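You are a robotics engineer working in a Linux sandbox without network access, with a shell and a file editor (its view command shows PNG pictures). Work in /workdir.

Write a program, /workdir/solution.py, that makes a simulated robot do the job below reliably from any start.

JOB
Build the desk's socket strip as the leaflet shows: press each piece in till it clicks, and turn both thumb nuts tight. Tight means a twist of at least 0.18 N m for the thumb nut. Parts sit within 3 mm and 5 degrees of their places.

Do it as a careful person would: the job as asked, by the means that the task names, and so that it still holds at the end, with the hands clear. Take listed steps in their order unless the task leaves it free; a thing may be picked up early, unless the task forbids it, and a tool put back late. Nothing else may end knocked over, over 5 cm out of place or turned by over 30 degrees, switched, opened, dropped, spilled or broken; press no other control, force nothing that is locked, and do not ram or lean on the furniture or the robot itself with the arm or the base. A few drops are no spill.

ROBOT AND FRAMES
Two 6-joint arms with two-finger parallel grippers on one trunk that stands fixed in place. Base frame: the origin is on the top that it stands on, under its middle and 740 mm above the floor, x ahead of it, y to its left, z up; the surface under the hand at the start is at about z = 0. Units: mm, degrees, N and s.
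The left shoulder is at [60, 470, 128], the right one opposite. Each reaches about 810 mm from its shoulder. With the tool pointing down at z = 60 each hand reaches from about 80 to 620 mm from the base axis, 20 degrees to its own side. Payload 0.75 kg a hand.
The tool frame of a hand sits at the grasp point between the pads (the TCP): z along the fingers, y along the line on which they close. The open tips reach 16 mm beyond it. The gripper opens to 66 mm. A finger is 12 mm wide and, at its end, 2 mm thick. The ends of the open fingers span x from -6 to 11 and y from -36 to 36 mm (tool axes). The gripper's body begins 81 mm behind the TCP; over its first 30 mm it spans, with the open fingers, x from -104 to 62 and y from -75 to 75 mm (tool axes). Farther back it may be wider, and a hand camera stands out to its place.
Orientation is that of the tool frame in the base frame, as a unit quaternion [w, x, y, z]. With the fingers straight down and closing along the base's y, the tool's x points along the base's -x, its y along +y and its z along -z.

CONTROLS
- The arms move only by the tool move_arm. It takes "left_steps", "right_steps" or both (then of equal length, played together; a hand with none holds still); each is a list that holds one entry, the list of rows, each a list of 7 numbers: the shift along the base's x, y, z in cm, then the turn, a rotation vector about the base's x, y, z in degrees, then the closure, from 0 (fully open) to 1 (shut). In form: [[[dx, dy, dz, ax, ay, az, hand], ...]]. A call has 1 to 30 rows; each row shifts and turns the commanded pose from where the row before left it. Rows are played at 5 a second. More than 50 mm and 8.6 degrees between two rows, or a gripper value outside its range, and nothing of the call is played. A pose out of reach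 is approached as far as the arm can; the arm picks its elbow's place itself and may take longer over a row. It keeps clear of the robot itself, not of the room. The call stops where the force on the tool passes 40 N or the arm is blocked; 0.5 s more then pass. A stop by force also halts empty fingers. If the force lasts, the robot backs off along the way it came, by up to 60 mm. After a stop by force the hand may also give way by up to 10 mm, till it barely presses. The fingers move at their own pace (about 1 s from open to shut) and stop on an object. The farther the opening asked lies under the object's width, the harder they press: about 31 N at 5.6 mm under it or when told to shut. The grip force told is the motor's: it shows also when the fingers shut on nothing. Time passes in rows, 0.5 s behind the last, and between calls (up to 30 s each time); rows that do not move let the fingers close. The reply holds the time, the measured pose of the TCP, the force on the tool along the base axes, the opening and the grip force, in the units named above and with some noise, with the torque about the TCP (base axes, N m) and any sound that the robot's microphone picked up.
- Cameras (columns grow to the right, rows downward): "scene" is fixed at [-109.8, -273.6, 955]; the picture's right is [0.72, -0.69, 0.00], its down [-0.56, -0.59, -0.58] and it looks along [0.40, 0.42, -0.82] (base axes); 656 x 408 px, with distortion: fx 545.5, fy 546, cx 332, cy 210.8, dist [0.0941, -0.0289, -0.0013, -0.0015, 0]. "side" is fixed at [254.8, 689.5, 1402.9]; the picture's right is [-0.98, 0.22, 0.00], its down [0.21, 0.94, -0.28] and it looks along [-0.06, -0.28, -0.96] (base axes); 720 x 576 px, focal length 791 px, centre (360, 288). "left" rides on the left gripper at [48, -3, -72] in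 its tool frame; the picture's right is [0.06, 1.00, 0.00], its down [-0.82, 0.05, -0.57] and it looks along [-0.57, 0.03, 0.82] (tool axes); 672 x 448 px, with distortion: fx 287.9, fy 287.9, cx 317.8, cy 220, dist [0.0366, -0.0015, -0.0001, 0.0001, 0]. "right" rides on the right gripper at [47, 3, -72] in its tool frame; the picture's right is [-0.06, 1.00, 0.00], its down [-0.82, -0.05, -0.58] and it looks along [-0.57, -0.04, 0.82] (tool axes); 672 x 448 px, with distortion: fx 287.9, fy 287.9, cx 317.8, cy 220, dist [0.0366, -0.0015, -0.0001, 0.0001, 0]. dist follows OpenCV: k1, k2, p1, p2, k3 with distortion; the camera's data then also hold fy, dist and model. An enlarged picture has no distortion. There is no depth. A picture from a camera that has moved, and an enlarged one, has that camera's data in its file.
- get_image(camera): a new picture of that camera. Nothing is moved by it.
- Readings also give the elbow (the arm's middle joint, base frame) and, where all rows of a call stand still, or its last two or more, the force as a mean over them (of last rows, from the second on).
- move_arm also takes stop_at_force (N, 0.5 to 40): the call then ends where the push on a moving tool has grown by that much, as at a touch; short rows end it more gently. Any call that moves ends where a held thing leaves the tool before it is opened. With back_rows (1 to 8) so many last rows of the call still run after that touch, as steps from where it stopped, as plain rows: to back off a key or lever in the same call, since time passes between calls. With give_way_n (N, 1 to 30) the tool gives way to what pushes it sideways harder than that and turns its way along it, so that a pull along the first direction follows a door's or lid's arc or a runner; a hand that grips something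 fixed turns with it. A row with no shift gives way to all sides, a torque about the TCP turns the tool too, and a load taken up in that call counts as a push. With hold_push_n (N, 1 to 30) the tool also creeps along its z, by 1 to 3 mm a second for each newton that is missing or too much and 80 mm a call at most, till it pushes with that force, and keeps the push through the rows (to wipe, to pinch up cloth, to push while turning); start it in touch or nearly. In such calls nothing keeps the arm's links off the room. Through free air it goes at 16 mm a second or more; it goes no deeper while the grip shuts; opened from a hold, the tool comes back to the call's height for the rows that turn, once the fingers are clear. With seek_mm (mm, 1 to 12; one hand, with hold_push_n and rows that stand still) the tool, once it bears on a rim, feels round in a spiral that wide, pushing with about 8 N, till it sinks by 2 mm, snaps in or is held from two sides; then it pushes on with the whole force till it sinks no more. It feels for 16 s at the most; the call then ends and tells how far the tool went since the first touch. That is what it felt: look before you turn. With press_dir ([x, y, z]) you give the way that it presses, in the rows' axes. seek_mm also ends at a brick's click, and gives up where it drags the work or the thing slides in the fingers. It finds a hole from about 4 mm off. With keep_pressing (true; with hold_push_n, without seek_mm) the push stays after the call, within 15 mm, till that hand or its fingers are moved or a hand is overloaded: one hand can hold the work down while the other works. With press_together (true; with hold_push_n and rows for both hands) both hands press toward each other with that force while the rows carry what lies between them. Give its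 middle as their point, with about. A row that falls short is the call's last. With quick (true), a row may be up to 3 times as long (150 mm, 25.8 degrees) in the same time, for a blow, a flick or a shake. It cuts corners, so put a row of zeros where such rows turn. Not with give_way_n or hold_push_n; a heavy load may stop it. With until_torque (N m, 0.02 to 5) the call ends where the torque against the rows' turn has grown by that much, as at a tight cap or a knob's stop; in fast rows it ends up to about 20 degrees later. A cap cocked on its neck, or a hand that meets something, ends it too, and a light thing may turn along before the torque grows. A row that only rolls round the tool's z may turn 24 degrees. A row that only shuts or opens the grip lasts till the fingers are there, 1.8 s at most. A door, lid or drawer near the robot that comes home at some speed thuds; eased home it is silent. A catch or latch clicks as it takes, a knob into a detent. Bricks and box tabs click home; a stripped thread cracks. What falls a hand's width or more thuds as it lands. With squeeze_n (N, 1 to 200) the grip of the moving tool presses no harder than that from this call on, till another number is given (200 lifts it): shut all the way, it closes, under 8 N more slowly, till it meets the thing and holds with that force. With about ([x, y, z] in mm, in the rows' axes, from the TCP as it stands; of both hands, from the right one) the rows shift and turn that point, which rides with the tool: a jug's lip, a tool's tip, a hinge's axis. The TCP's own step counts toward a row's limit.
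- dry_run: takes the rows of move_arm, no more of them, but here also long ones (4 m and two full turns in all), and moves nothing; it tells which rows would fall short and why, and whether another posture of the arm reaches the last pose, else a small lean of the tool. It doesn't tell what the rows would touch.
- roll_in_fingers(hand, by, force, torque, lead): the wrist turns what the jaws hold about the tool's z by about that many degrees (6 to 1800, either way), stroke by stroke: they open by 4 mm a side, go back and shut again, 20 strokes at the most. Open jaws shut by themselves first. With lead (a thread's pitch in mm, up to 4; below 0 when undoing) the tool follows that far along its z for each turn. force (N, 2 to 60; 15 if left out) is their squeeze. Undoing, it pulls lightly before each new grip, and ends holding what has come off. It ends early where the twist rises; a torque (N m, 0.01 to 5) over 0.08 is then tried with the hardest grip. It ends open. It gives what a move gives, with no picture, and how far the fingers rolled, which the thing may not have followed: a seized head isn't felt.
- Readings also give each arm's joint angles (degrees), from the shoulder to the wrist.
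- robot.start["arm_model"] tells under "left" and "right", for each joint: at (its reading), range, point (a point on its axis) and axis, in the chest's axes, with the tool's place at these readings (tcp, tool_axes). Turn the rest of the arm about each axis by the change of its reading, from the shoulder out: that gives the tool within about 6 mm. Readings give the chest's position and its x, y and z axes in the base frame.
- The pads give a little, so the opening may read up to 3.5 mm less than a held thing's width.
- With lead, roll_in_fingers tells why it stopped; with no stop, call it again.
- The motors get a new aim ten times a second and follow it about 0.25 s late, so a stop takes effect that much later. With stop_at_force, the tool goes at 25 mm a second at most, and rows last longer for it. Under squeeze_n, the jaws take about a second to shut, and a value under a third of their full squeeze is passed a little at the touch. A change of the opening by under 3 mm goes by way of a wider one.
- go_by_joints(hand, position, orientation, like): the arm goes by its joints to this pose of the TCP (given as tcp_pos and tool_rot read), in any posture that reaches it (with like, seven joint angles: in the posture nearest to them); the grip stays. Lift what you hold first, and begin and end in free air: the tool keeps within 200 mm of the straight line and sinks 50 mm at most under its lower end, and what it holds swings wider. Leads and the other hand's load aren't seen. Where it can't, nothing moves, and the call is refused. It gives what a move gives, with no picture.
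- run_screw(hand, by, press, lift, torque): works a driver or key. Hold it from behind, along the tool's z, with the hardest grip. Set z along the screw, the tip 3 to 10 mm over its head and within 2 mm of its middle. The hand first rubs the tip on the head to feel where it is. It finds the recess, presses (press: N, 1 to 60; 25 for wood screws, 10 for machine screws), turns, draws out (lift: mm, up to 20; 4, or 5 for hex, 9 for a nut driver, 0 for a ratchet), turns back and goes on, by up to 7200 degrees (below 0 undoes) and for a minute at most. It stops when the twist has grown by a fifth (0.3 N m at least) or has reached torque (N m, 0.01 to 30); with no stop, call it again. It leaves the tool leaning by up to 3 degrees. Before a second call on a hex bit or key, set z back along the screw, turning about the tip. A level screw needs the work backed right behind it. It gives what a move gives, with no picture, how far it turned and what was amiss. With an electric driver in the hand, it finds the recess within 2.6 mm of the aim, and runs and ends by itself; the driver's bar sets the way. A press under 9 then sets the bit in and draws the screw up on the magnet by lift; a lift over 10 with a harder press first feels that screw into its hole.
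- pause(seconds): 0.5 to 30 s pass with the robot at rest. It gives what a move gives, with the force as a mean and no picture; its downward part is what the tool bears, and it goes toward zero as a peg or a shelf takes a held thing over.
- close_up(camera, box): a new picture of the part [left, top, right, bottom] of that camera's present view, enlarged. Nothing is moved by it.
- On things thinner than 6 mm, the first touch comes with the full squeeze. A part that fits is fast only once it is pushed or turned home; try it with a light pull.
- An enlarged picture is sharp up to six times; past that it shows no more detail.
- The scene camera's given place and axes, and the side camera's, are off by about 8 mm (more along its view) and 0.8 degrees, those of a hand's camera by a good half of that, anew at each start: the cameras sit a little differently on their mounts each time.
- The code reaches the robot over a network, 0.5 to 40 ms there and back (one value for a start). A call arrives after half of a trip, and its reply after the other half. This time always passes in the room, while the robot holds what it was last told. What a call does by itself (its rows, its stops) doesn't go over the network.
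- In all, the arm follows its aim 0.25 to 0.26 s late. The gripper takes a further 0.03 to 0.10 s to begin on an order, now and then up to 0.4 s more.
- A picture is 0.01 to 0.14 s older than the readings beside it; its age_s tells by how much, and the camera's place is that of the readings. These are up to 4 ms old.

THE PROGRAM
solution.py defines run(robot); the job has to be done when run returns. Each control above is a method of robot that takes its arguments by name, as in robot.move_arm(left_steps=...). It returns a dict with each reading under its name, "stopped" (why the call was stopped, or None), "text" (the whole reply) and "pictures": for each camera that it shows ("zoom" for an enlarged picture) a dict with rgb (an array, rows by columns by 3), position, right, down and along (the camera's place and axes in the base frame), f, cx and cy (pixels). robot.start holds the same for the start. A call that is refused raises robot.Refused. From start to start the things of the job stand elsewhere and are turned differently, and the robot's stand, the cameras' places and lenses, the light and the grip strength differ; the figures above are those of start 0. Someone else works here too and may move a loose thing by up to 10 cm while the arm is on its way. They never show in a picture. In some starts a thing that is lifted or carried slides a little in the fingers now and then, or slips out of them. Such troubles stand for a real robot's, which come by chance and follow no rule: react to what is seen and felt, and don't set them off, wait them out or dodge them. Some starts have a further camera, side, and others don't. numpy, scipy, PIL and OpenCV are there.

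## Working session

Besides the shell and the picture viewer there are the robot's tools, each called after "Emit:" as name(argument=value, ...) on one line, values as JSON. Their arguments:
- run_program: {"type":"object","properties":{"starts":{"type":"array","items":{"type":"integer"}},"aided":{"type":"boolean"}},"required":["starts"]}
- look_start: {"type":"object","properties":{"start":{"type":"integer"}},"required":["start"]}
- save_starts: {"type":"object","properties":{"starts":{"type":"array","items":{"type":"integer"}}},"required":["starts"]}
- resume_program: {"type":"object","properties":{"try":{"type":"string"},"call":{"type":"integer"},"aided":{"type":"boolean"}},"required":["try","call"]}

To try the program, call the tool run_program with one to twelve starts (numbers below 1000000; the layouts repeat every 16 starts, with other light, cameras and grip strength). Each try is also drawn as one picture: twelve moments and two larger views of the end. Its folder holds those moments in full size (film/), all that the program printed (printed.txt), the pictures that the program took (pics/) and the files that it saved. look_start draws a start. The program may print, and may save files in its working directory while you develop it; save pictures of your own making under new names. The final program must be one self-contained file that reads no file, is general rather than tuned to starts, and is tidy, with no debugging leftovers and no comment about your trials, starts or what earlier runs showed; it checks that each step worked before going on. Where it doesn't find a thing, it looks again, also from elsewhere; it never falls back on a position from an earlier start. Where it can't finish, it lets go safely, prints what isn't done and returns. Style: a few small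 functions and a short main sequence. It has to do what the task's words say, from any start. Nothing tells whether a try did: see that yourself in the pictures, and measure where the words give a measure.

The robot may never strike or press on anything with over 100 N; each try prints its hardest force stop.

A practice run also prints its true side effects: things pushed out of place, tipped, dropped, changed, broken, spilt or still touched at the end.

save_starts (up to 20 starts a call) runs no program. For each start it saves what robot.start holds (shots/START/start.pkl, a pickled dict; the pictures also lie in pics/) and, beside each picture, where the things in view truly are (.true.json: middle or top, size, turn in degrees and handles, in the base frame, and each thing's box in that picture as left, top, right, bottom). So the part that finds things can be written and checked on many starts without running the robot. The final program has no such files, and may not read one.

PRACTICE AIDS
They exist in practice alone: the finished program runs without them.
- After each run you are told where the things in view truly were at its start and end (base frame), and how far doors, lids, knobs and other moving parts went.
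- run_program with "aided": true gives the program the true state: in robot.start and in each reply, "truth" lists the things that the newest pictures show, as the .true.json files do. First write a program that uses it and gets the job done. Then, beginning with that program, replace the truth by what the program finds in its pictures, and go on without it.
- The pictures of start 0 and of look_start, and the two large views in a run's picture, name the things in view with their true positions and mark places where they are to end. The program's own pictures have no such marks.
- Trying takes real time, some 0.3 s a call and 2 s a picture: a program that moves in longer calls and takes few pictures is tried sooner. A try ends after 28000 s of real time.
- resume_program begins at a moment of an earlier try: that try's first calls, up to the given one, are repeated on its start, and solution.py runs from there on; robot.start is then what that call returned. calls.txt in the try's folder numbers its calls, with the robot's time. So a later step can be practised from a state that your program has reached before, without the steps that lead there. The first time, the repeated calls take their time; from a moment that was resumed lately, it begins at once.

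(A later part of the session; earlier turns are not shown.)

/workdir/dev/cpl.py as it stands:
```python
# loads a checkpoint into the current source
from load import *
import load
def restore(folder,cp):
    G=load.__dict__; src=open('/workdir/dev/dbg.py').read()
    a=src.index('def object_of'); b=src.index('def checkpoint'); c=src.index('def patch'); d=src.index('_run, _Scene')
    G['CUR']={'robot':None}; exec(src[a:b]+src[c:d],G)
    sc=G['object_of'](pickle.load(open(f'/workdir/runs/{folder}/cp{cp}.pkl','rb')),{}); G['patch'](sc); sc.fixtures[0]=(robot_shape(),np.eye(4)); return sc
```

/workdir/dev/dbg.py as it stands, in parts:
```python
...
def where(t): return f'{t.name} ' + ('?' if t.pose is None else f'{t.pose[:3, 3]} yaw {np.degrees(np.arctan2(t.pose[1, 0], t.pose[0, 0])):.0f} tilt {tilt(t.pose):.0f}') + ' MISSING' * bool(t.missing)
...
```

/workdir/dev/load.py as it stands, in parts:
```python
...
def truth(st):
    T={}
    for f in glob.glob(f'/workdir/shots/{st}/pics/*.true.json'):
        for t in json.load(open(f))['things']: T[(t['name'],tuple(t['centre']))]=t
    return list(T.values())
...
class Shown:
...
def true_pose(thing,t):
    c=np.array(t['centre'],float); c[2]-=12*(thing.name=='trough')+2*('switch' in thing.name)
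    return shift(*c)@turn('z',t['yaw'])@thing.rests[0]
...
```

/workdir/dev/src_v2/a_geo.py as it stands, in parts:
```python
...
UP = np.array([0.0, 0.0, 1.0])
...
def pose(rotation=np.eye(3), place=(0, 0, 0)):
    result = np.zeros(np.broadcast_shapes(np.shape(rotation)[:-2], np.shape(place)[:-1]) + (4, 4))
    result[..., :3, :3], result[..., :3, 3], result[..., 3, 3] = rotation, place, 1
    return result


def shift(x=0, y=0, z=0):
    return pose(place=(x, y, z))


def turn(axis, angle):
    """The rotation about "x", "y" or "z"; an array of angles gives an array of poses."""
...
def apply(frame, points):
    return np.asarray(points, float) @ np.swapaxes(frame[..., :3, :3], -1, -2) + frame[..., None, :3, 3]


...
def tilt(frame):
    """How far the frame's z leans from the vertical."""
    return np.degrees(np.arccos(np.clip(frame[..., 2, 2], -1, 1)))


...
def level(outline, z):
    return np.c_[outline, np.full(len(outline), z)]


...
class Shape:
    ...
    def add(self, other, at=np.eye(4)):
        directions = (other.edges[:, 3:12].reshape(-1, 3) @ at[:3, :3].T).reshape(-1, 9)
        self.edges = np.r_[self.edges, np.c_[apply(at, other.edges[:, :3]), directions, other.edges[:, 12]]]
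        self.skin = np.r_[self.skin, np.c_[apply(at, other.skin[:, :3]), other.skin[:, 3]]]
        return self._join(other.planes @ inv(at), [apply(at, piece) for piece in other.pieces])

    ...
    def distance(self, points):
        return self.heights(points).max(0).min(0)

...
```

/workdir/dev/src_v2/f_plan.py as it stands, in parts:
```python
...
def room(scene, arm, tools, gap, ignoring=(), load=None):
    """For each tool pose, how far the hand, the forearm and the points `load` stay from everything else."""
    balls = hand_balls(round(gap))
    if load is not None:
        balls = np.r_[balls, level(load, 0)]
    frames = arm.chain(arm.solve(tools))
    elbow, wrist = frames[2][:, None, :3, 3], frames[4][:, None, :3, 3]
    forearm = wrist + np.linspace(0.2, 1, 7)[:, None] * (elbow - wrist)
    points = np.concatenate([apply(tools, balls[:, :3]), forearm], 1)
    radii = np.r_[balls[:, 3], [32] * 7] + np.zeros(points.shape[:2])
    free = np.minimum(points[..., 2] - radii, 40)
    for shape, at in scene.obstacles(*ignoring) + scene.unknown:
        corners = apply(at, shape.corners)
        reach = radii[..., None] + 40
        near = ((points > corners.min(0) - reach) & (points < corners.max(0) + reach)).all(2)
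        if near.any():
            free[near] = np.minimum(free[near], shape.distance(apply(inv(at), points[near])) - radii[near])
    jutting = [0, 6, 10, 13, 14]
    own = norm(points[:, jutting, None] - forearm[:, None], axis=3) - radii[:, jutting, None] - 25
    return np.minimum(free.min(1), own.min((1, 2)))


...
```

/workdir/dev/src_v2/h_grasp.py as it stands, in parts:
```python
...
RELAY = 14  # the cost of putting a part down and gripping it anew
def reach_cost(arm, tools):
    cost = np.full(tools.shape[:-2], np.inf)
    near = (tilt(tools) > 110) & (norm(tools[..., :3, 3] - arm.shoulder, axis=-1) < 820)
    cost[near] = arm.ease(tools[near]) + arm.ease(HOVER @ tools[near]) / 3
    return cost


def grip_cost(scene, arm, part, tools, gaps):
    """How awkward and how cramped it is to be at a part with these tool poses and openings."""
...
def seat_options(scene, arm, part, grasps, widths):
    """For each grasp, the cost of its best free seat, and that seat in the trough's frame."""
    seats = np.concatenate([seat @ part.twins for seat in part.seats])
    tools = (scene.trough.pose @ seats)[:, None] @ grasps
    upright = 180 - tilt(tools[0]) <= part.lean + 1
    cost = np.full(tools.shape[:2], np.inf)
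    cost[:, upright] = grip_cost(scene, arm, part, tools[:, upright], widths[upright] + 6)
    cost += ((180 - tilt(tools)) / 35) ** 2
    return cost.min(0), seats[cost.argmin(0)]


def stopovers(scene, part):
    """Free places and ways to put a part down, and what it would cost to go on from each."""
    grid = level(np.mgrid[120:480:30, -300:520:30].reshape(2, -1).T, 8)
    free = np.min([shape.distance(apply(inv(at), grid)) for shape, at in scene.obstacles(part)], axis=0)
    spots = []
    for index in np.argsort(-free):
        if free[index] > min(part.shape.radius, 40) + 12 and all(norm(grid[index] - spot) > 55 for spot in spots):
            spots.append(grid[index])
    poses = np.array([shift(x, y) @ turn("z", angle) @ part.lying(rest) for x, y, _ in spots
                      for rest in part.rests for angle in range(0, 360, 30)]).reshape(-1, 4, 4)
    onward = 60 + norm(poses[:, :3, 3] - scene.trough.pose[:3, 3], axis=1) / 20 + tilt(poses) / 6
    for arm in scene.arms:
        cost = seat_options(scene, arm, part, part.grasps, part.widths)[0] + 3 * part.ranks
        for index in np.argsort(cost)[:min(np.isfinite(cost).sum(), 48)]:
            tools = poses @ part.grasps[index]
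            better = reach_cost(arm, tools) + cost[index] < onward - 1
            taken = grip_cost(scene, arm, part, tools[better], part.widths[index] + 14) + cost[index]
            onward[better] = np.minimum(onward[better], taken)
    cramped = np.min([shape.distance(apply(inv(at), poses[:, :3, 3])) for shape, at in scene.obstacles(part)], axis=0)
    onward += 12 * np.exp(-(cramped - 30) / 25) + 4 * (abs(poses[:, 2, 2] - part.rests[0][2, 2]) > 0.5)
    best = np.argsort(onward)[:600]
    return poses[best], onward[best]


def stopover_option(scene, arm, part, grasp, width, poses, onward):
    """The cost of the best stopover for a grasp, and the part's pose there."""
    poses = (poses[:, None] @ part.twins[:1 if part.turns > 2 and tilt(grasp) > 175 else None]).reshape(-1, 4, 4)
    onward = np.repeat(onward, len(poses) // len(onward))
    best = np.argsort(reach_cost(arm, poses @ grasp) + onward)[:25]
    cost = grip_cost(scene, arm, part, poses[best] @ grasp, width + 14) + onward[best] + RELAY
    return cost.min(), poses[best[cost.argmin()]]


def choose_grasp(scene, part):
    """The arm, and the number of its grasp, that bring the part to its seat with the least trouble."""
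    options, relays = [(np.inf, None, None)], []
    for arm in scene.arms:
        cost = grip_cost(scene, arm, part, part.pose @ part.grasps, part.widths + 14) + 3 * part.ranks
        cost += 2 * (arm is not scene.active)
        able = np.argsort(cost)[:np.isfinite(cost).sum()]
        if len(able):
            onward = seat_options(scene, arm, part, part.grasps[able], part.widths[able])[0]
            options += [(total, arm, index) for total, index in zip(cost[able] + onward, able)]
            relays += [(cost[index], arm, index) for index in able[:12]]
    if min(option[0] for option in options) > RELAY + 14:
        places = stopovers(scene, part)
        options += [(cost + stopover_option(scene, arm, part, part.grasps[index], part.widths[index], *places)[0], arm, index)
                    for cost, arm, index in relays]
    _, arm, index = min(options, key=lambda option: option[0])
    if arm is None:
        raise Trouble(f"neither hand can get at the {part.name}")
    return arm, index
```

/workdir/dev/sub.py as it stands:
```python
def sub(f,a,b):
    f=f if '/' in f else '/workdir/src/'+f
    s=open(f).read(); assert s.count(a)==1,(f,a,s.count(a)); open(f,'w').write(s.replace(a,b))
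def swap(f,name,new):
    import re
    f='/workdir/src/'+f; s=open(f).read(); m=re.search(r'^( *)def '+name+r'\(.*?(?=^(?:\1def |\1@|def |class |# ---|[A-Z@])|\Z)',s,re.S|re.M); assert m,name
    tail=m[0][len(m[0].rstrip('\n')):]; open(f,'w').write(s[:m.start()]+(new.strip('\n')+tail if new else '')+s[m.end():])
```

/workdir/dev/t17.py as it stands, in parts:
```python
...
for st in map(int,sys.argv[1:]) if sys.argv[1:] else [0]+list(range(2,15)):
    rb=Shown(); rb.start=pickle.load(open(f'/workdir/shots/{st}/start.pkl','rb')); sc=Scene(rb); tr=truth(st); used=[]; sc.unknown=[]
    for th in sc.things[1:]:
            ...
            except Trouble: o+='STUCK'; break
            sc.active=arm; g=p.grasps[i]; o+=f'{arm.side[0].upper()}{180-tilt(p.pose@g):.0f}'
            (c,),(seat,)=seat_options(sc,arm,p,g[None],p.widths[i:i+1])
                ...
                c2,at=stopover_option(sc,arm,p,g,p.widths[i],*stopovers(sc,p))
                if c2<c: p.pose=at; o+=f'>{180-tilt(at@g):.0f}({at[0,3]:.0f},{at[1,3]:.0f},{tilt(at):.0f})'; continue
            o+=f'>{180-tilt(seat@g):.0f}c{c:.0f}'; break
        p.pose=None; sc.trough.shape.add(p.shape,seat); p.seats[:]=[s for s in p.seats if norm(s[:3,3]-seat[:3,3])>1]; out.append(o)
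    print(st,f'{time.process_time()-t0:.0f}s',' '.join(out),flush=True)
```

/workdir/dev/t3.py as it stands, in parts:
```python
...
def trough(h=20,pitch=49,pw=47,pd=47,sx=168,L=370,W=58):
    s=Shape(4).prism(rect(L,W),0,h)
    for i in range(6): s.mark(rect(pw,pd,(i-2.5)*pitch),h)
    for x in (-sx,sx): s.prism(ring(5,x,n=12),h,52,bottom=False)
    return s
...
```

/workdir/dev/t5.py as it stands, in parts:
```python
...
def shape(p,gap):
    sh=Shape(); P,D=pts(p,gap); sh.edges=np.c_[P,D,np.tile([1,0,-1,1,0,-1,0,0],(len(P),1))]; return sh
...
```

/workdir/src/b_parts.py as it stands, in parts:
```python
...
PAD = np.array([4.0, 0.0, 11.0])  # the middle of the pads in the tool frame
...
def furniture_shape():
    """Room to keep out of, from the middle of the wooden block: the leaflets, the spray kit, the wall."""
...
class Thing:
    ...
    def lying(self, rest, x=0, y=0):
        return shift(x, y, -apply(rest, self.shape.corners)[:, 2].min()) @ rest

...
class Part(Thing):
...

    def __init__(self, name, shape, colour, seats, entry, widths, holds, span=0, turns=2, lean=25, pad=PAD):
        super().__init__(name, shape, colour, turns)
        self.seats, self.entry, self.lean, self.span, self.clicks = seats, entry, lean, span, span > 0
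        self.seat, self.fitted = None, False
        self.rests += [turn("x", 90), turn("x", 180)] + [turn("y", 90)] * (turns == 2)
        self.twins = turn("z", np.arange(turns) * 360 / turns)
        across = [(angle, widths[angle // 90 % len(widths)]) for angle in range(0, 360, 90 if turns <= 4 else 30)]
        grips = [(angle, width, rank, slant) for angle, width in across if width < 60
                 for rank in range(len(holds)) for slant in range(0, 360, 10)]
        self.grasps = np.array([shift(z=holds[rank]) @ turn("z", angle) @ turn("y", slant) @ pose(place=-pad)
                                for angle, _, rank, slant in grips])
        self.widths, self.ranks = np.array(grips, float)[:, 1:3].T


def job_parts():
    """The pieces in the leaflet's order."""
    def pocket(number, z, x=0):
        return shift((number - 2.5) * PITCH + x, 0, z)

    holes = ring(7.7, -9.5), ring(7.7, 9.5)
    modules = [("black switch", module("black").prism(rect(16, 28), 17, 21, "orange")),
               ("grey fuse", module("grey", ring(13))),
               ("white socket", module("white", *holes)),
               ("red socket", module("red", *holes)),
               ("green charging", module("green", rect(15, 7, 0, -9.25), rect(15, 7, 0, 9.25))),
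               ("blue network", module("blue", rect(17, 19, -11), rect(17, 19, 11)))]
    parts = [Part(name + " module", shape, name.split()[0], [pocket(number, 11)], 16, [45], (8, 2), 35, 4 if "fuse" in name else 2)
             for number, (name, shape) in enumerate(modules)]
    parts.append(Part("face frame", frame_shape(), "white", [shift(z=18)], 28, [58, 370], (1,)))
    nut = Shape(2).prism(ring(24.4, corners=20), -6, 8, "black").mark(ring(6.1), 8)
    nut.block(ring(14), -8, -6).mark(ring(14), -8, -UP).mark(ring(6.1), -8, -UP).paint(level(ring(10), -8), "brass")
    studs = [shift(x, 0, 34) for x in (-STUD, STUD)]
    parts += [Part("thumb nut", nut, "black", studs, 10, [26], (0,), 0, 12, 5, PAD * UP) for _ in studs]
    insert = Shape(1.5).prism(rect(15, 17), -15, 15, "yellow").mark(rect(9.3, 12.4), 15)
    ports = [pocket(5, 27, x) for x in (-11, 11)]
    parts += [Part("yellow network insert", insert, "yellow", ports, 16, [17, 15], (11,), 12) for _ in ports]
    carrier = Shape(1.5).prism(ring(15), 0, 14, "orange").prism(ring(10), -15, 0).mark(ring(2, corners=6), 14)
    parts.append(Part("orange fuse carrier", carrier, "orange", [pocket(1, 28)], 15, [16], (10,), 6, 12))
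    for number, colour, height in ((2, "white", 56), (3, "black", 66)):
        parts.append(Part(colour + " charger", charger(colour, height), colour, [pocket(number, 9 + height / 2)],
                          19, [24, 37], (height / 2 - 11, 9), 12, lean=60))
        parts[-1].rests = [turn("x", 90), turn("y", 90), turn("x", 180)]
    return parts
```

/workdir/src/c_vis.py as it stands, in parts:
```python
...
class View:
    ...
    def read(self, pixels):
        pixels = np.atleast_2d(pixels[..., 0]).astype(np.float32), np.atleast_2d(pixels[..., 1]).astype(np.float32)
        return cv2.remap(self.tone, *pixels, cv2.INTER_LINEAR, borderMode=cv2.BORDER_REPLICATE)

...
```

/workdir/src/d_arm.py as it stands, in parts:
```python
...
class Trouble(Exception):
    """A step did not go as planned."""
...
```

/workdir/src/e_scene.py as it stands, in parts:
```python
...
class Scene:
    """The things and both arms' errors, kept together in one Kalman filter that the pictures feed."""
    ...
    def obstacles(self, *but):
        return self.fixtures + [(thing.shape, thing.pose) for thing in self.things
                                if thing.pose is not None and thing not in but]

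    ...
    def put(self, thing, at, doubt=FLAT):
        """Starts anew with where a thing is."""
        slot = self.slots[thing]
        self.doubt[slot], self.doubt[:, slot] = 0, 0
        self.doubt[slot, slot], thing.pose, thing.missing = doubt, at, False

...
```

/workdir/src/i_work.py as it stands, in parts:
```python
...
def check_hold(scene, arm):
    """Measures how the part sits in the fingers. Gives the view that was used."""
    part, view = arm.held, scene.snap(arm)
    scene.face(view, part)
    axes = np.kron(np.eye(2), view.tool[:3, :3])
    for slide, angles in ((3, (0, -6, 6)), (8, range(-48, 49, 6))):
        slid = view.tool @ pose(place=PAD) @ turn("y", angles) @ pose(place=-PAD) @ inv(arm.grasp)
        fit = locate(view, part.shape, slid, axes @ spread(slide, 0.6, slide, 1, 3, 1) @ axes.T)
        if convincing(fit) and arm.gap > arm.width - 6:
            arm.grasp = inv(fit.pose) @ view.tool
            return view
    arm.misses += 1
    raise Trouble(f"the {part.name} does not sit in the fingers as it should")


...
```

```bash
cd /workdir; for f in runs/016_start* runs/019_start*; do echo "== $f"; grep -E "thud|leaves|left the|slip" $f/log.txt | cut -c1-200 | head -6; done
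```

```text
== runs/016_start0
== runs/016_start10
== runs/016_start11
  #496  t: 1345.7 | finger_gap: 0.2 | heard: thud | stopped in row 13: the held thing left the tool
!! #496 Trouble('the left arm was stopped: stopped in row 13 (left hand): the held thing left the tool; the commanded pose is now the measured one')
== runs/016_start12
  #508  t: 1113.7 | finger_gap: 0.0 | heard: thud | stopped in row 12: the held thing left the tool
!! #508 Trouble('the left arm was stopped: stopped in row 12 (left hand): the held thing left the tool; the commanded pose is now the measured one')
== runs/016_start13
  #260 {'by': 720} t: 693.7 | mean force: [-0.51, -1.6, -0.52] | finger_gap: 58.7 | fingers rolled: 111.0 | strokes: 3 | stopped: it turns too hard, or the strokes slip, at about 0.16 N m
== runs/016_start2
  #424  t: 881.9 | finger_gap: 0.1 | heard: thud | stopped in row 30: the held thing left the tool
!! #424 Trouble('the left arm was stopped: stopped in row 30 (left hand): the held thing left the tool; the commanded pose is now the measured one')
== runs/016_start3
  #270 {'by': 720} t: 639.3 | mean force: [-0.1, -0.85, -0.41] | finger_gap: 11.8 | fingers rolled: 643.0 | strokes: 6 | stopped: it turns too hard, or the strokes slip, at about 0.11 N m
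  #288 {'by': 720} t: 781.7 | mean force: [-0.1, -0.98, -0.78] | finger_gap: 12.3 | fingers rolled: 700.0 | strokes: 7 | stopped: it turns too hard, or the strokes slip, at about 0.09 N m
== runs/016_start5
  #307 {'by': 720} t: 828.2 | mean force: [1.62, -1.87, 2.96] | finger_gap: 59.1 | fingers rolled: 239.0 | strokes: 5 | stopped: it turns too hard, or the strokes slip, at about 0.24 N m
== runs/016_start6
  #66  t: 145.4 | finger_gap: 0.1 | stopped in row 7: the held thing left the tool
!! #66 Trouble('the left arm was stopped: stopped in row 7 (left hand): the held thing left the tool; the commanded pose is now the measured one')
  #282 {'by': 720} t: 704.9 | mean force: [-0.01, 0.26, -0.17] | finger_gap: 58.7 | fingers rolled: 107.0 | strokes: 3 | stopped: it turns too hard, or the strokes slip, at about 0.16 N m
== runs/016_start7
  #113  t: 218.6 | finger_gap: 0.0 | stopped in row 9: the held thing left the tool
!! #113 Trouble('the left arm was stopped: stopped in row 9 (left hand): the held thing left the tool; the commanded pose is now the measured one')
  #267  t: 469.3 | finger_gap: 0.1 | stopped in row 9: the held thing left the tool
!! #267 Trouble('the left arm was stopped: stopped in row 9 (left hand): the held thing left the tool; the commanded pose is now the measured one')
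== runs/016_start8
  #274 {'by': 720} t: 675.0 | mean force: [0.84, -0.68, 0.19] | finger_gap: 59.0 | fingers rolled: 126.0 | strokes: 3 | stopped: it turns too hard, or the strokes slip, at about 0.22 N m
== runs/016_start9
  #374 {'by': 720} t: 1202.9 | mean force: [0.0, 0.59, 0.38] | finger_gap: 58.1 | fingers rolled: 120.0 | strokes: 4 | stopped: it turns too hard, or the strokes slip, at about 0.15 N m
== runs/019_start6
  #577  t: 867.2 | mean force: [1.18, 0.07, 3.19] | finger_gap: 5.1 | heard: thud
```

```bash
cd /workdir/dev; cat > t40.py <<'E'
from cpl import *
for folder,cp in (('019_start6',614),('016_start3',318)):
    sc=restore(folder,cp); part=[p for p in sc.parts if not p.fitted][0]
    print(folder,part.name,part.pose, part.missing)
    places=stopovers(sc,part); print('onward',places[1][:5],len(places[1]), [round(float(tilt(p))) for p in places[0][:30]])
    for arm in sc.arms:
        cost=grip_cost(sc,arm,part,part.pose@part.grasps,part.widths+14)
        able=np.argsort(cost)[:np.isfinite(cost).sum()]
        for i in able[:14]:
            c,at=stopover_option(sc,arm,part,part.grasps[i],part.widths[i],*places)
            print(arm.side,i,round(cost[i],1),'tilt grasp',round(float(tilt(part.grasps[i]))),'world',round(float(tilt(part.pose@part.grasps[i]))),c,at[:3,3],tilt(at))
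E
python3 t40.py
```

```text
019_start6 thumb nut [[ -0.26  -0.    -0.96 293.48]
 [  0.96   0.    -0.26 636.29]
 [  0.    -1.     0.    12.78]
 [  0.     0.     0.     1.  ]] False
onward [5.01 5.01 5.01 5.01 5.01] 600 [0, 0, 0, 0, 0, 0, 0, 0, 0, 0, 0, 0, 0, 0, 0, 0, 0, 0, 0, 0, 0, 0, 0, 0, 0, 0, 0, 0, 0, 0]
left 352 1.0 tilt grasp 80 world 170 inf [420. 510.   8.] 0.0
left 351 1.2 tilt grasp 90 world 180 inf [420. 510.   8.] 0.0
left 353 1.5 tilt grasp 70 world 160 inf [420. 510.   8.] 0.0
left 354 2.5 tilt grasp 60 world 150 inf [420. 510.   8.] 0.0
left 350 2.5 tilt grasp 100 world 170 inf [420. 510.   8.] 0.0
left 117 2.8 tilt grasp 90 world 180 inf [420. 510.   8.] 0.0
left 118 3.0 tilt grasp 100 world 170 inf [420. 510.   8.] 0.0
left 116 3.8 tilt grasp 80 world 170 inf [420. 510.   8.] 0.0
left 355 4.3 tilt grasp 50 world 140 inf [420. 510.   8.] 0.0
left 119 5.0 tilt grasp 110 world 160 inf [420. 510.   8.] 0.0
left 115 5.5 tilt grasp 70 world 160 inf [420. 510.   8.] 0.0
left 349 5.6 tilt grasp 110 world 160 inf [420. 510.   8.] 0.0
left 114 7.6 tilt grasp 60 world 150 inf [420. 510.   8.] 0.0
016_start3 thumb nut [[  0.93   0.38  -0.   271.72]
 [  0.38  -0.93  -0.     1.22]
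 [ -0.    -0.    -1.     7.94]
 [  0.     0.     0.     1.  ]] False
onward [5.19 5.19 5.19 5.19 5.19] 600 [0, 0, 0, 0, 0, 0, 0, 0, 0, 0, 0, 0, 0, 0, 0, 0, 0, 0, 0, 0, 0, 0, 0, 0, 0, 0, 0, 0, 0, 0]
left 252 2.6 tilt grasp 0 world 180 inf [420. 510.   8.] 0.0
left 36 2.6 tilt grasp 0 world 180 inf [420. 510.   8.] 0.0
left 217 2.9 tilt grasp 10 world 170 inf [420. 510.   8.] 0.0
left 253 3.1 tilt grasp 10 world 170 inf [420. 510.   8.] 0.0
left 218 3.5 tilt grasp 20 world 160 inf [420. 510.   8.] 0.0
left 254 4.2 tilt grasp 20 world 160 inf [420. 510.   8.] 0.0
left 287 4.2 tilt grasp 10 world 170 inf [420. 510.   8.] 0.0
left 35 4.3 tilt grasp 10 world 170 inf [420. 510.   8.] 0.0
left 219 4.5 tilt grasp 30 world 150 inf [420. 510.   8.] 0.0
left 71 4.6 tilt grasp 10 world 170 inf [420. 510.   8.] 0.0
left 37 5.0 tilt grasp 10 world 170 inf [420. 510.   8.] 0.0
left 289 5.4 tilt grasp 10 world 170 inf [420. 510.   8.] 0.0
left 107 6.0 tilt grasp 10 world 170 inf [420. 510.   8.] 0.0
left 290 6.2 tilt grasp 20 world 160 inf [420. 510.   8.] 0.0
right 252 2.7 tilt grasp 0 world 180 inf [420. 510.   8.] 0.0
right 36 2.7 tilt grasp 0 world 180 inf [420. 510.   8.] 0.0
right 253 3.1 tilt grasp 10 world 170 inf [420. 510.   8.] 0.0
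right 217 3.4 tilt grasp 10 world 170 inf [420. 510.   8.] 0.0
right 290 3.4 tilt grasp 20 world 160 inf [420. 510.   8.] 0.0
right 254 3.9 tilt grasp 20 world 160 inf [420. 510.   8.] 0.0
right 287 4.3 tilt grasp 10 world 170 inf [420. 510.   8.] 0.0
right 291 4.3 tilt grasp 30 world 150 inf [420. 510.   8.] 0.0
right 107 4.4 tilt grasp 10 world 170 inf [420. 510.   8.] 0.0
right 71 4.6 tilt grasp 10 world 170 inf [420. 510.   8.] 0.0
right 289 4.9 tilt grasp 10 world 170 inf [420. 510.   8.] 0.0
right 37 5.1 tilt grasp 10 world 170 inf [420. 510.   8.] 0.0
right 35 5.1 tilt grasp 10 world 170 inf [420. 510.   8.] 0.0
right 255 5.4 tilt grasp 30 world 150 inf [420. 510.   8.] 0.0
```

```bash
cd /workdir/dev; cat sub.py; python3 - <<'E'
from sub import *
sub('b_parts.py',"span=0, turns=2, lean=25, pad=PAD):","span=0, turns=2, lean=25):")
sub('b_parts.py',"@ pose(place=-pad)","@ pose(place=-PAD)")
sub('b_parts.py',"0, 12, 5, PAD * UP) for _ in studs]","0, 12, 5) for _ in studs]")
sub('b_parts.py','''self.rests += [turn("x", 90), turn("x", 180)] + [turn("y", 90)] * (turns == 2)''','''self.rests += [] if self.long else [turn("x", 90), turn("x", 180)] + [turn("y", 90)] * (turns == 2)''')
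swap('h_grasp.py','stopovers','''def stopovers(scene, part):
    """For each way that a part can lie, free places to put it down and what it would cost to go on from them."""
    grid = level(np.mgrid[120:480:30, -300:520:30].reshape(2, -1).T, 8)
    free = np.min([shape.distance(apply(inv(at), grid)) for shape, at in scene.obstacles(part)], axis=0)
    spots = []
    for index in np.argsort(-free):
        if not spots or free[index] > min(part.shape.radius, 40) + 12 and norm(grid[index] - spots, axis=1).min() > 55:
            spots.append(grid[index])
    poses = np.array([[shift(x, y) @ turn("z", angle) @ part.lying(rest) for x, y, _ in spots for angle in range(0, 360, 30)]
                      for rest in part.rests])
    onward = 60 + norm(poses[..., :3, 3] - scene.trough.pose[:3, 3], axis=2) / 20 + tilt(poses) / 3
    for arm in scene.arms:
        cost = seat_options(scene, arm, part, part.grasps, part.widths)[0] + 3 * part.ranks
        for index in np.argsort(cost)[:min(np.isfinite(cost).sum(), 48)]:
            tools = poses @ part.grasps[index]
            better = reach_cost(arm, tools) + cost[index] < onward - 1
            taken = grip_cost(scene, arm, part, tools[better], part.widths[index] + 14) + cost[index]
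            onward[better] = np.minimum(onward[better], taken)
    onward += 12 * np.exp(-(spare_room(scene, part, poses) - 30) / 25) + 4 * (abs(poses - poses[0])[..., 2, 2] > 0.5)
    return cheapest(poses, onward, onward, 200)
''')
swap('h_grasp.py','stopover_option','''def stopover_option(scene, arm, part, grasp, width, poses, onward):
    """The cost of the best stopover for a grasp, and the part's pose there."""
    poses = np.concatenate([poses @ twin for twin in part.twins], 1)
    onward = np.tile(onward, part.turns)
    poses, onward = cheapest(poses, onward, reach_cost(arm, poses @ grasp) + onward, 16)
    cost = grip_cost(scene, arm, part, poses @ grasp, width + 14) + onward + RELAY
    return cost.min(), poses.reshape(-1, 4, 4)[cost.argmin()]
''')
swap('h_grasp.py','choose_grasp','''def choose_grasp(scene, part):
    """The arm, and the number of its grasp, that bring the part to its seat with the least trouble."""
    taking = np.array([grip_cost(scene, arm, part, part.pose @ part.grasps, part.widths + 14) + 3 * part.ranks
                       + 2 * (arm is not scene.active) for arm in scene.arms])
    totals = taking.copy()
    for arm, total, able in zip(scene.arms, totals, np.isfinite(taking)):
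        total[able] += seat_options(scene, arm, part, part.grasps[able], part.widths[able])[0]
    if totals.min() > RELAY + 14:
        poses, onward = stopovers(scene, part)
        leans = 180 - tilt(poses[:, 0, None, None] @ part.twins[:, None] @ part.grasps).max(1)
        hopes = taking + (onward[:, :1] + (leans / 20) ** 2 + 1000 * (leans > 65)).min(0)
        for arm, total, cost, hope in zip(scene.arms, totals, taking, hopes):
            for index in np.argsort(hope)[:min(np.isfinite(hope).sum(), 24)]:
                relay = stopover_option(scene, arm, part, part.grasps[index], part.widths[index], poses, onward)[0]
                total[index] = min(total[index], cost[index] + relay)
    if np.isinf(totals.min()):
        raise Trouble(f"neither hand can get at the {part.name}")
    side, index = np.unravel_index(totals.argmin(), totals.shape)
    return scene.arms[side], index
''')
sub('h_grasp.py','''def stopovers(scene, part):''','''def spare_room(scene, part, points):
    return np.min([shape.distance(apply(inv(at), points)) for shape, at in scene.obstacles(part)], axis=0)


def cheapest(poses, values, costs, count):
    """In each row, the poses and the values with the least costs."""
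    best = np.arange(len(costs))[:, None], np.argsort(costs)[:, :count]
    return poses[best], values[best]


def stopovers(scene, part):''')
sub('h_grasp.py',"free = np.min([shape.distance(apply(inv(at), grid)) for shape, at in scene.obstacles(part)], axis=0)\n    spots = []","free, spots = spare_room(scene, part, grid), []")
sub('h_grasp.py',"    onward += 12 * np.exp(-(spare_room(scene, part, poses) - 30) / 25) + 4 * (abs(poses - poses[0])[..., 2, 2] > 0.5)\n","    onward += 12 * np.exp((30 - spare_room(scene, part, poses[0, :, :3, 3])) / 25) + 4 * (abs(poses - poses[0])[..., 2, 2] > 0.5)\n")
sub('h_grasp.py',"upright = 180 - tilt(tools[0]) <= part.lean + 1","upright = 180 - tilt(grasps) <= part.lean + 1")
sub('f_plan.py',"free = np.minimum(points[..., 2] - radii, 40)","free = np.minimum(points[..., 2] - radii + 1, 40)")
E
cat > t41.py <<'E'
# random drop placements: can the planner get each part to its seat?
from load import *
import load
rng=np.random.default_rng(int(sys.argv[1])); tally={}
def plan(sc,p):
    o=''
    for k in range(5):
        try: arm,i=choose_grasp(sc,p)
        except Trouble: return o+'STUCK',None
        sc.active=arm; g=p.grasps[i]; o+=f'{arm.side[0].upper()}{180-tilt(p.pose@g):.0f}'
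        (c,),(seat,)=seat_options(sc,arm,p,g[None],p.widths[i:i+1])
        if c>RELAY+8:
            c2,at=stopover_option(sc,arm,p,g,p.widths[i],*stopovers(sc,p))
            if c2<c: p.pose=at; o+=f'>{180-tilt(at@g):.0f}({at[0,3]:.0f},{at[1,3]:.0f},{tilt(at):.0f})'; continue
        return o+f'>{180-tilt(seat@g):.0f}c{c:.0f}',seat
    return o+'LOOP',None
for st in map(int,sys.argv[2:]):
    rb=Shown(); rb.start=pickle.load(open(f'/workdir/shots/{st}/start.pkl','rb')); sc=Scene(rb); tr=truth(st); used=[]; sc.unknown=[]
    for th in sc.things[1:]:
        t=[t for t in tr if th.name in t['name'] and t not in used][0]; used.append(t); sc.put(th,true_pose(th,t))
    B={0:(362,-40),2:(367,19),3:(314,-83),4:(318,-83),5:(362,-138),6:(361,-134),7:(363,-31),8:(370,-131),10:(370,-134),12:(368,-132),13:(365,-137)}.get(st)
    if B: sc.put(sc.block,shift(*B,12)); sc.fixtures.append((furniture_shape(),shift(*B,12)))
    for p in sc.parts:
        home=p.pose
        if not p.long:
          for r in rng.permutation(len(p.rests))[:2]:
            while True:
                xy=home[:2,3]+(sc.trough.pose[:2,3]-home[:2,3])*rng.random()+rng.normal(0,40,2)
                at=shift(*xy)@turn('z',rng.random()*360)@p.lying(p.rests[r])
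                if spare_room(sc,p,apply(at,np.r_[p.shape.corners,p.shape.edges[:,:3]])).min()>0: break
            p.pose=at; t0=time.process_time(); o,seat=plan(sc,p); key='STUCK' if 'STUCK' in o else 'LOOP' if 'LOOP' in o else o.count('(')
            tally[key]=tally.get(key,0)+1
            if seat is None or key>2 or os.environ.get('V'): print(st,p.name,'rest',r,xy.round(),'room %.0f'%spare_room(sc,p,apply(at,p.shape.corners)).min(),o,f'{time.process_time()-t0:.0f}s',flush=True)
        seat=p.seats[0]; p.pose=None; sc.trough.shape.add(p.shape,seat); p.seats[:]=p.seats[1:]
print(tally)
E
V=1 timeout 550 python3 t41.py 0 0
```

```text
def sub(f,a,b):
    f=f if '/' in f else '/workdir/src/'+f
    s=open(f).read(); assert s.count(a)==1,(f,a,s.count(a)); open(f,'w').write(s.replace(a,b))
def swap(f,name,new):
    import re
    f='/workdir/src/'+f; s=open(f).read(); m=re.search(r'^( *)def '+name+r'\(.*?(?=^(?:\1def |\1@|def |class |# ---|[A-Z@])|\Z)',s,re.S|re.M); assert m,name
    tail=m[0][len(m[0].rstrip('\n')):]; open(f,'w').write(s[:m.start()]+(new.strip('\n')+tail if new else '')+s[m.end():])
0 black switch module rest 2 [188. 538.] room 13 L40>50(150,240,90)L10>10(150,240,90)L10>10(150,240,90)L10>10(150,240,90)L10>10(150,240,90)LOOP 4s
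0 black switch module rest 0 [229. 312.] room 4 L0>0c3 0s
0 grey fuse module rest 1 [314. 458.] room 4 L30>60(120,120,0)L0>0c2 1s
0 grey fuse module rest 2 [379. 452.] room 8 L50>40(150,240,90)L10>10(150,240,90)L10>10(150,240,90)L10>10(150,240,90)L10>10(150,240,90)LOOP 5s
0 white socket module rest 3 [526. 493.] room 48 L50>40(120,180,0)L0>0c2 1s
0 white socket module rest 1 [478. 571.] room 87 L40>50(120,120,0)L0>0c2 1s
0 red socket module rest 2 [213. 315.] room 20 L40>50(150,240,90)L30>60(120,120,0)L0>0c2 2s
0 red socket module rest 1 [210. 342.] room 23 L40>50(120,120,0)L0>0c2 1s
0 green charging module rest 3 [110. 261.] room 92 L40>50(120,120,0)L0>0c2 1s
0 green charging module rest 2 [215. 253.] room 18 L40>50(180,240,90)L30>60(120,120,0)L0>0c2 2s
0 blue network module rest 0 [373. 611.] room 156 L0>0c2 0s
0 blue network module rest 3 [273. 520.] room 63 L10>10(180,240,90)L10>10(180,240,90)L10>10(180,240,90)L10>10(180,240,90)L10>10(180,240,90)LOOP 4s
0 thumb nut rest 0 [406. 133.] room 80 L0>0c2 0s
0 thumb nut rest 2 [421. 194.] room 69 L50>40(180,240,90)L10>10(180,240,90)L10>10(180,240,90)L10>10(180,240,90)L10>10(180,240,90)LOOP 14s
0 thumb nut rest 1 [442.  69.] room 55 L10>10(180,240,90)L40>50(120,120,0)L0>0c2 7s
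0 thumb nut rest 0 [432.  92.] room 60 L0>0c2 0s
0 yellow network insert rest 0 [222. 269.] room 29 L0>0c1 0s
0 yellow network insert rest 3 [204.   8.] room 38 L30>60(150,-30,0)L0>0c1 1s
0 yellow network insert rest 0 [237.  93.] room 11 L0>0c1 0s
0 yellow network insert rest 3 [237. 162.] room 6 STUCK 0s
0 orange fuse carrier rest 2 [447. 110.] room 51 STUCK 1s
0 orange fuse carrier rest 1 [358.  83.] room 32 L40>50(150,60,0)L0>0c2 3s
0 white charger rest 1 [391.  29.] room 28 L10>10(120,120,90)L50>40c5 1s
0 white charger rest 2 [ 398. -134.] room 56 L40>50(120,120,90)L50>40c5 1s
0 black charger rest 1 [ 225. -158.] room 32 R10>10(150,-60,90)L50>40c5 1s
0 black charger rest 2 [218.   4.] room 26 L50>40(420,510,90)L50>40c5 1s
{'LOOP': 4, 0: 6, 1: 11, 2: 3, 'STUCK': 2}
```

```bash
cd /workdir/dev; python3 - <<'E'
from sub import *
s=open('/workdir/src/b_parts.py').read()
a=s.index("        across = [(angle, widths"); b=s.index("\n\ndef job_parts")
s=s[:a]+'''        grips = [(shift(z=hold) @ turn("z", angle), widths[angle // 90 % len(widths)], rank)
                 for rank, hold in enumerate(holds) for angle in range(0, 360, 90 if turns <= 4 else 30)]
        height = np.ptp(shape.corners[:, 2])
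        grips += [(shift(z=shape.corners[:, 2].max() - height / 2) @ turn("x", angle), height, 2) for angle in (90, -90)]
        grips = [(at @ turn("y", slant) @ pose(place=-PAD), width, rank) for at, width, rank in grips
                 for slant in range(0, 360, 10) if width < (60 if rank < 2 else 40)]
        self.grasps, self.widths, self.ranks = (np.array(column, float) for column in zip(*grips))
'''+s[b:]
open('/workdir/src/b_parts.py','w').write(s)
sub('b_parts.py','[17, 15], (11,), 12)','[17, 15], (11, 0), 12)')
sub('b_parts.py','[16], (10,), 6, 12)','[16], (10, 4), 6, 12)')
swap('h_grasp.py','stopovers','''def leaning(tools):
    """A quick guess at the cost of holding the tool like this close to the table."""
    return ((180 - tilt(tools)) / 20) ** 2 + 30 * abs(tools[..., 2, 1]) + np.where(tilt(tools) < 118, np.inf, 0)


def relay_guess(part, onward):
    """For each grasp, about what it costs to put the part down and go on from there."""
    tools = np.array(part.rests)[:, None, None] @ part.twins[:, None] @ part.grasps
    return RELAY + (leaning(tools).min(1) + onward.min(1, keepdims=True)).min(0)


def stopovers(scene, part):
    """For each way that a part can lie, free places to put it down and what it would cost to go on from them."""
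    grid = level(np.mgrid[120:480:30, -300:520:30].reshape(2, -1).T, 8)
    free, spots = spare_room(scene, part, grid), []
    for index in np.argsort(-free):
        if not spots or free[index] > min(part.shape.radius, 40) + 12 and norm(grid[index] - spots, axis=1).min() > 55:
            spots.append(grid[index])
    poses = np.array([[shift(x, y) @ turn("z", angle) @ part.lying(rest) for x, y, _ in spots for angle in range(0, 360, 30)]
                      for rest in part.rests])
    onward = 100 + norm(poses[..., :3, 3] - scene.trough.pose[:3, 3], axis=2) / 20
    seating = [seat_options(scene, arm, part, part.grasps, part.widths)[0] for arm in scene.arms]
    for rest, lying, costs in zip(part.rests, poses, onward):
        for arm, seat_cost in zip(scene.arms, seating):
            cost = np.minimum(seat_cost, relay_guess(part, onward) + 5) + 3 * part.ranks
            for index in np.argsort(cost + leaning(rest @ part.grasps))[:32]:
                tools = lying @ part.grasps[index]
                better = reach_cost(arm, tools) + cost[index] < costs - 1
                taken = grip_cost(scene, arm, part, tools[better], part.widths[index] + 14) + cost[index]
                costs[better] = np.minimum(costs[better], taken)
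    onward += 12 * np.exp((30 - spare_room(scene, part, poses[0, :, :3, 3])) / 25) + 4 * (abs(poses - poses[0])[..., 2, 2] > 0.5)
    return cheapest(poses, onward, onward, 200)
''')
sub('h_grasp.py','''        leans = 180 - tilt(poses[:, 0, None, None] @ part.twins[:, None] @ part.grasps).max(1)
        hopes = taking + (onward[:, :1] + (leans / 20) ** 2 + 1000 * (leans > 65)).min(0)
        for arm, total, cost, hope in zip(scene.arms, totals, taking, hopes):''','''        for arm, total, cost, hope in zip(scene.arms, totals, taking, taking + relay_guess(part, onward)):''')
E
(V=1 timeout 550 python3 t41.py 0 0 > /tmp/o0 &  timeout 550 python3 t41.py 1 3 6 9 > /tmp/o1; wait); cat /tmp/o0 /tmp/o1
```

```text
0 black switch module rest 2 [188. 538.] room 13 L40>50(120,120,90)L50>40(120,180,0)L0>0c3 7s
0 black switch module rest 0 [229. 312.] room 4 L0>0c3 0s
0 grey fuse module rest 1 [314. 458.] room 4 L30>60(120,120,0)L0>0c2 4s
0 grey fuse module rest 2 [379. 452.] room 8 L30>60(120,120,90)L50>40(120,180,0)L0>0c2 9s
0 white socket module rest 3 [526. 493.] room 48 L50>40(120,180,0)L0>0c2 5s
0 white socket module rest 1 [478. 571.] room 87 L40>50(120,120,0)L0>0c2 5s
0 red socket module rest 2 [213. 315.] room 20 L40>50(120,120,90)L50>40(120,180,0)L0>0c2 10s
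0 red socket module rest 1 [210. 342.] room 23 L40>50(120,120,0)L0>0c2 5s
0 green charging module rest 3 [110. 261.] room 92 L40>50(120,120,0)L0>0c2 4s
0 green charging module rest 2 [215. 253.] room 18 L40>50(120,120,90)L50>40(120,180,0)L0>0c2 9s
0 blue network module rest 0 [373. 611.] room 156 L0>0c2 0s
0 blue network module rest 3 [273. 520.] room 63 L10>10(120,120,90)L50>40(120,180,0)L0>0c2 9s
0 thumb nut rest 0 [406. 133.] room 80 L0>0c2 0s
0 thumb nut rest 2 [421. 194.] room 69 L40>50(120,120,90)L0>0(120,120,90)L0>0(120,120,90)L0>0(120,120,90)L0>0(120,120,90)LOOP 62s
0 thumb nut rest 1 [442.  69.] room 55 L0>0(120,120,90)L0>0(120,120,90)L0>0(120,120,90)L0>0(120,120,90)L0>0(120,120,90)LOOP 58s
0 thumb nut rest 0 [432.  92.] room 60 L0>0c2 0s
0 yellow network insert rest 0 [222. 269.] room 29 L0>0c1 0s
0 yellow network insert rest 3 [204.   8.] room 38 L30>60(150,-30,0)L0>0c1 8s
0 yellow network insert rest 0 [237.  93.] room 11 L0>0c1 0s
0 yellow network insert rest 3 [237. 162.] room 6 L30>30(120,180,90)L40>50(120,120,0)L0>0c1 14s
0 orange fuse carrier rest 2 [447. 110.] room 51 L50>40(120,120,90)L40>50(120,120,0)L0>0c2 25s
0 orange fuse carrier rest 1 [358.  83.] room 32 L40>50(150,60,0)L0>0c2 12s
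0 white charger rest 1 [391.  29.] room 28 L10>10(120,120,90)L50>40c5 4s
0 white charger rest 2 [ 398. -134.] room 56 L40>50(120,120,90)L50>40c5 4s
0 black charger rest 1 [ 225. -158.] room 32 R10>10(150,-60,90)L50>40c5 3s
0 black charger rest 2 [218.   4.] room 26 L50>40(420,510,90)L50>40c5 4s
{2: 7, 0: 6, 1: 11, 'LOOP': 2}
3 yellow network insert rest 2 [105. -44.] room 52 L0>0(420,510,180)L50>40(420,510,90)L40>50(420,510,0)L0>0c1 25s
6 thumb nut rest 1 [384. -14.] room 46 R0>0(180,30,90)R0>0(180,30,90)R0>0(180,30,90)R0>0(180,30,90)R0>0(180,30,90)LOOP 65s
6 yellow network insert rest 2 [ 492. -111.] room 12 R10>10(150,90,180)L50>40(420,510,90)L40>50(420,510,0)L0>0c2 24s
```

```bash
cd /workdir/dev; python3 - <<'E'
from sub import *
sub('h_grasp.py','''    poses = np.concatenate([poses @ twin for twin in part.twins], 1)
    onward = np.tile(onward, part.turns)
''','''    poses = poses @ part.twins[leaning(poses[:, :1] @ part.twins @ grasp).argmin(1), None]
''')
E
(timeout 570 python3 t41.py 0 0 2 > /tmp/o0 &  timeout 570 python3 t41.py 1 6 9 > /tmp/o1; wait); cat /tmp/o0 /tmp/o1
```

```text
2 yellow network insert rest 2 [191. 128.] room 9 L10>10(420,300,180)L50>40(420,300,90)L40>50(420,360,0)L0>0c1 23s
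{2: 18, 0: 14, 1: 19, 3: 1}
6 thumb nut rest 2 [ 353. -183.] room 16 R0>0(180,30,180)L40>50(420,510,90)L50>40(420,510,0)L0>0c3 44s
9 thumb nut rest 2 [432. -31.] room 8 R10>10(450,-180,180)R40>50(150,-90,90)R50>40(150,-90,0)R0>0c2 25s
{0: 19, 2: 15, 1: 16, 3: 2}
```

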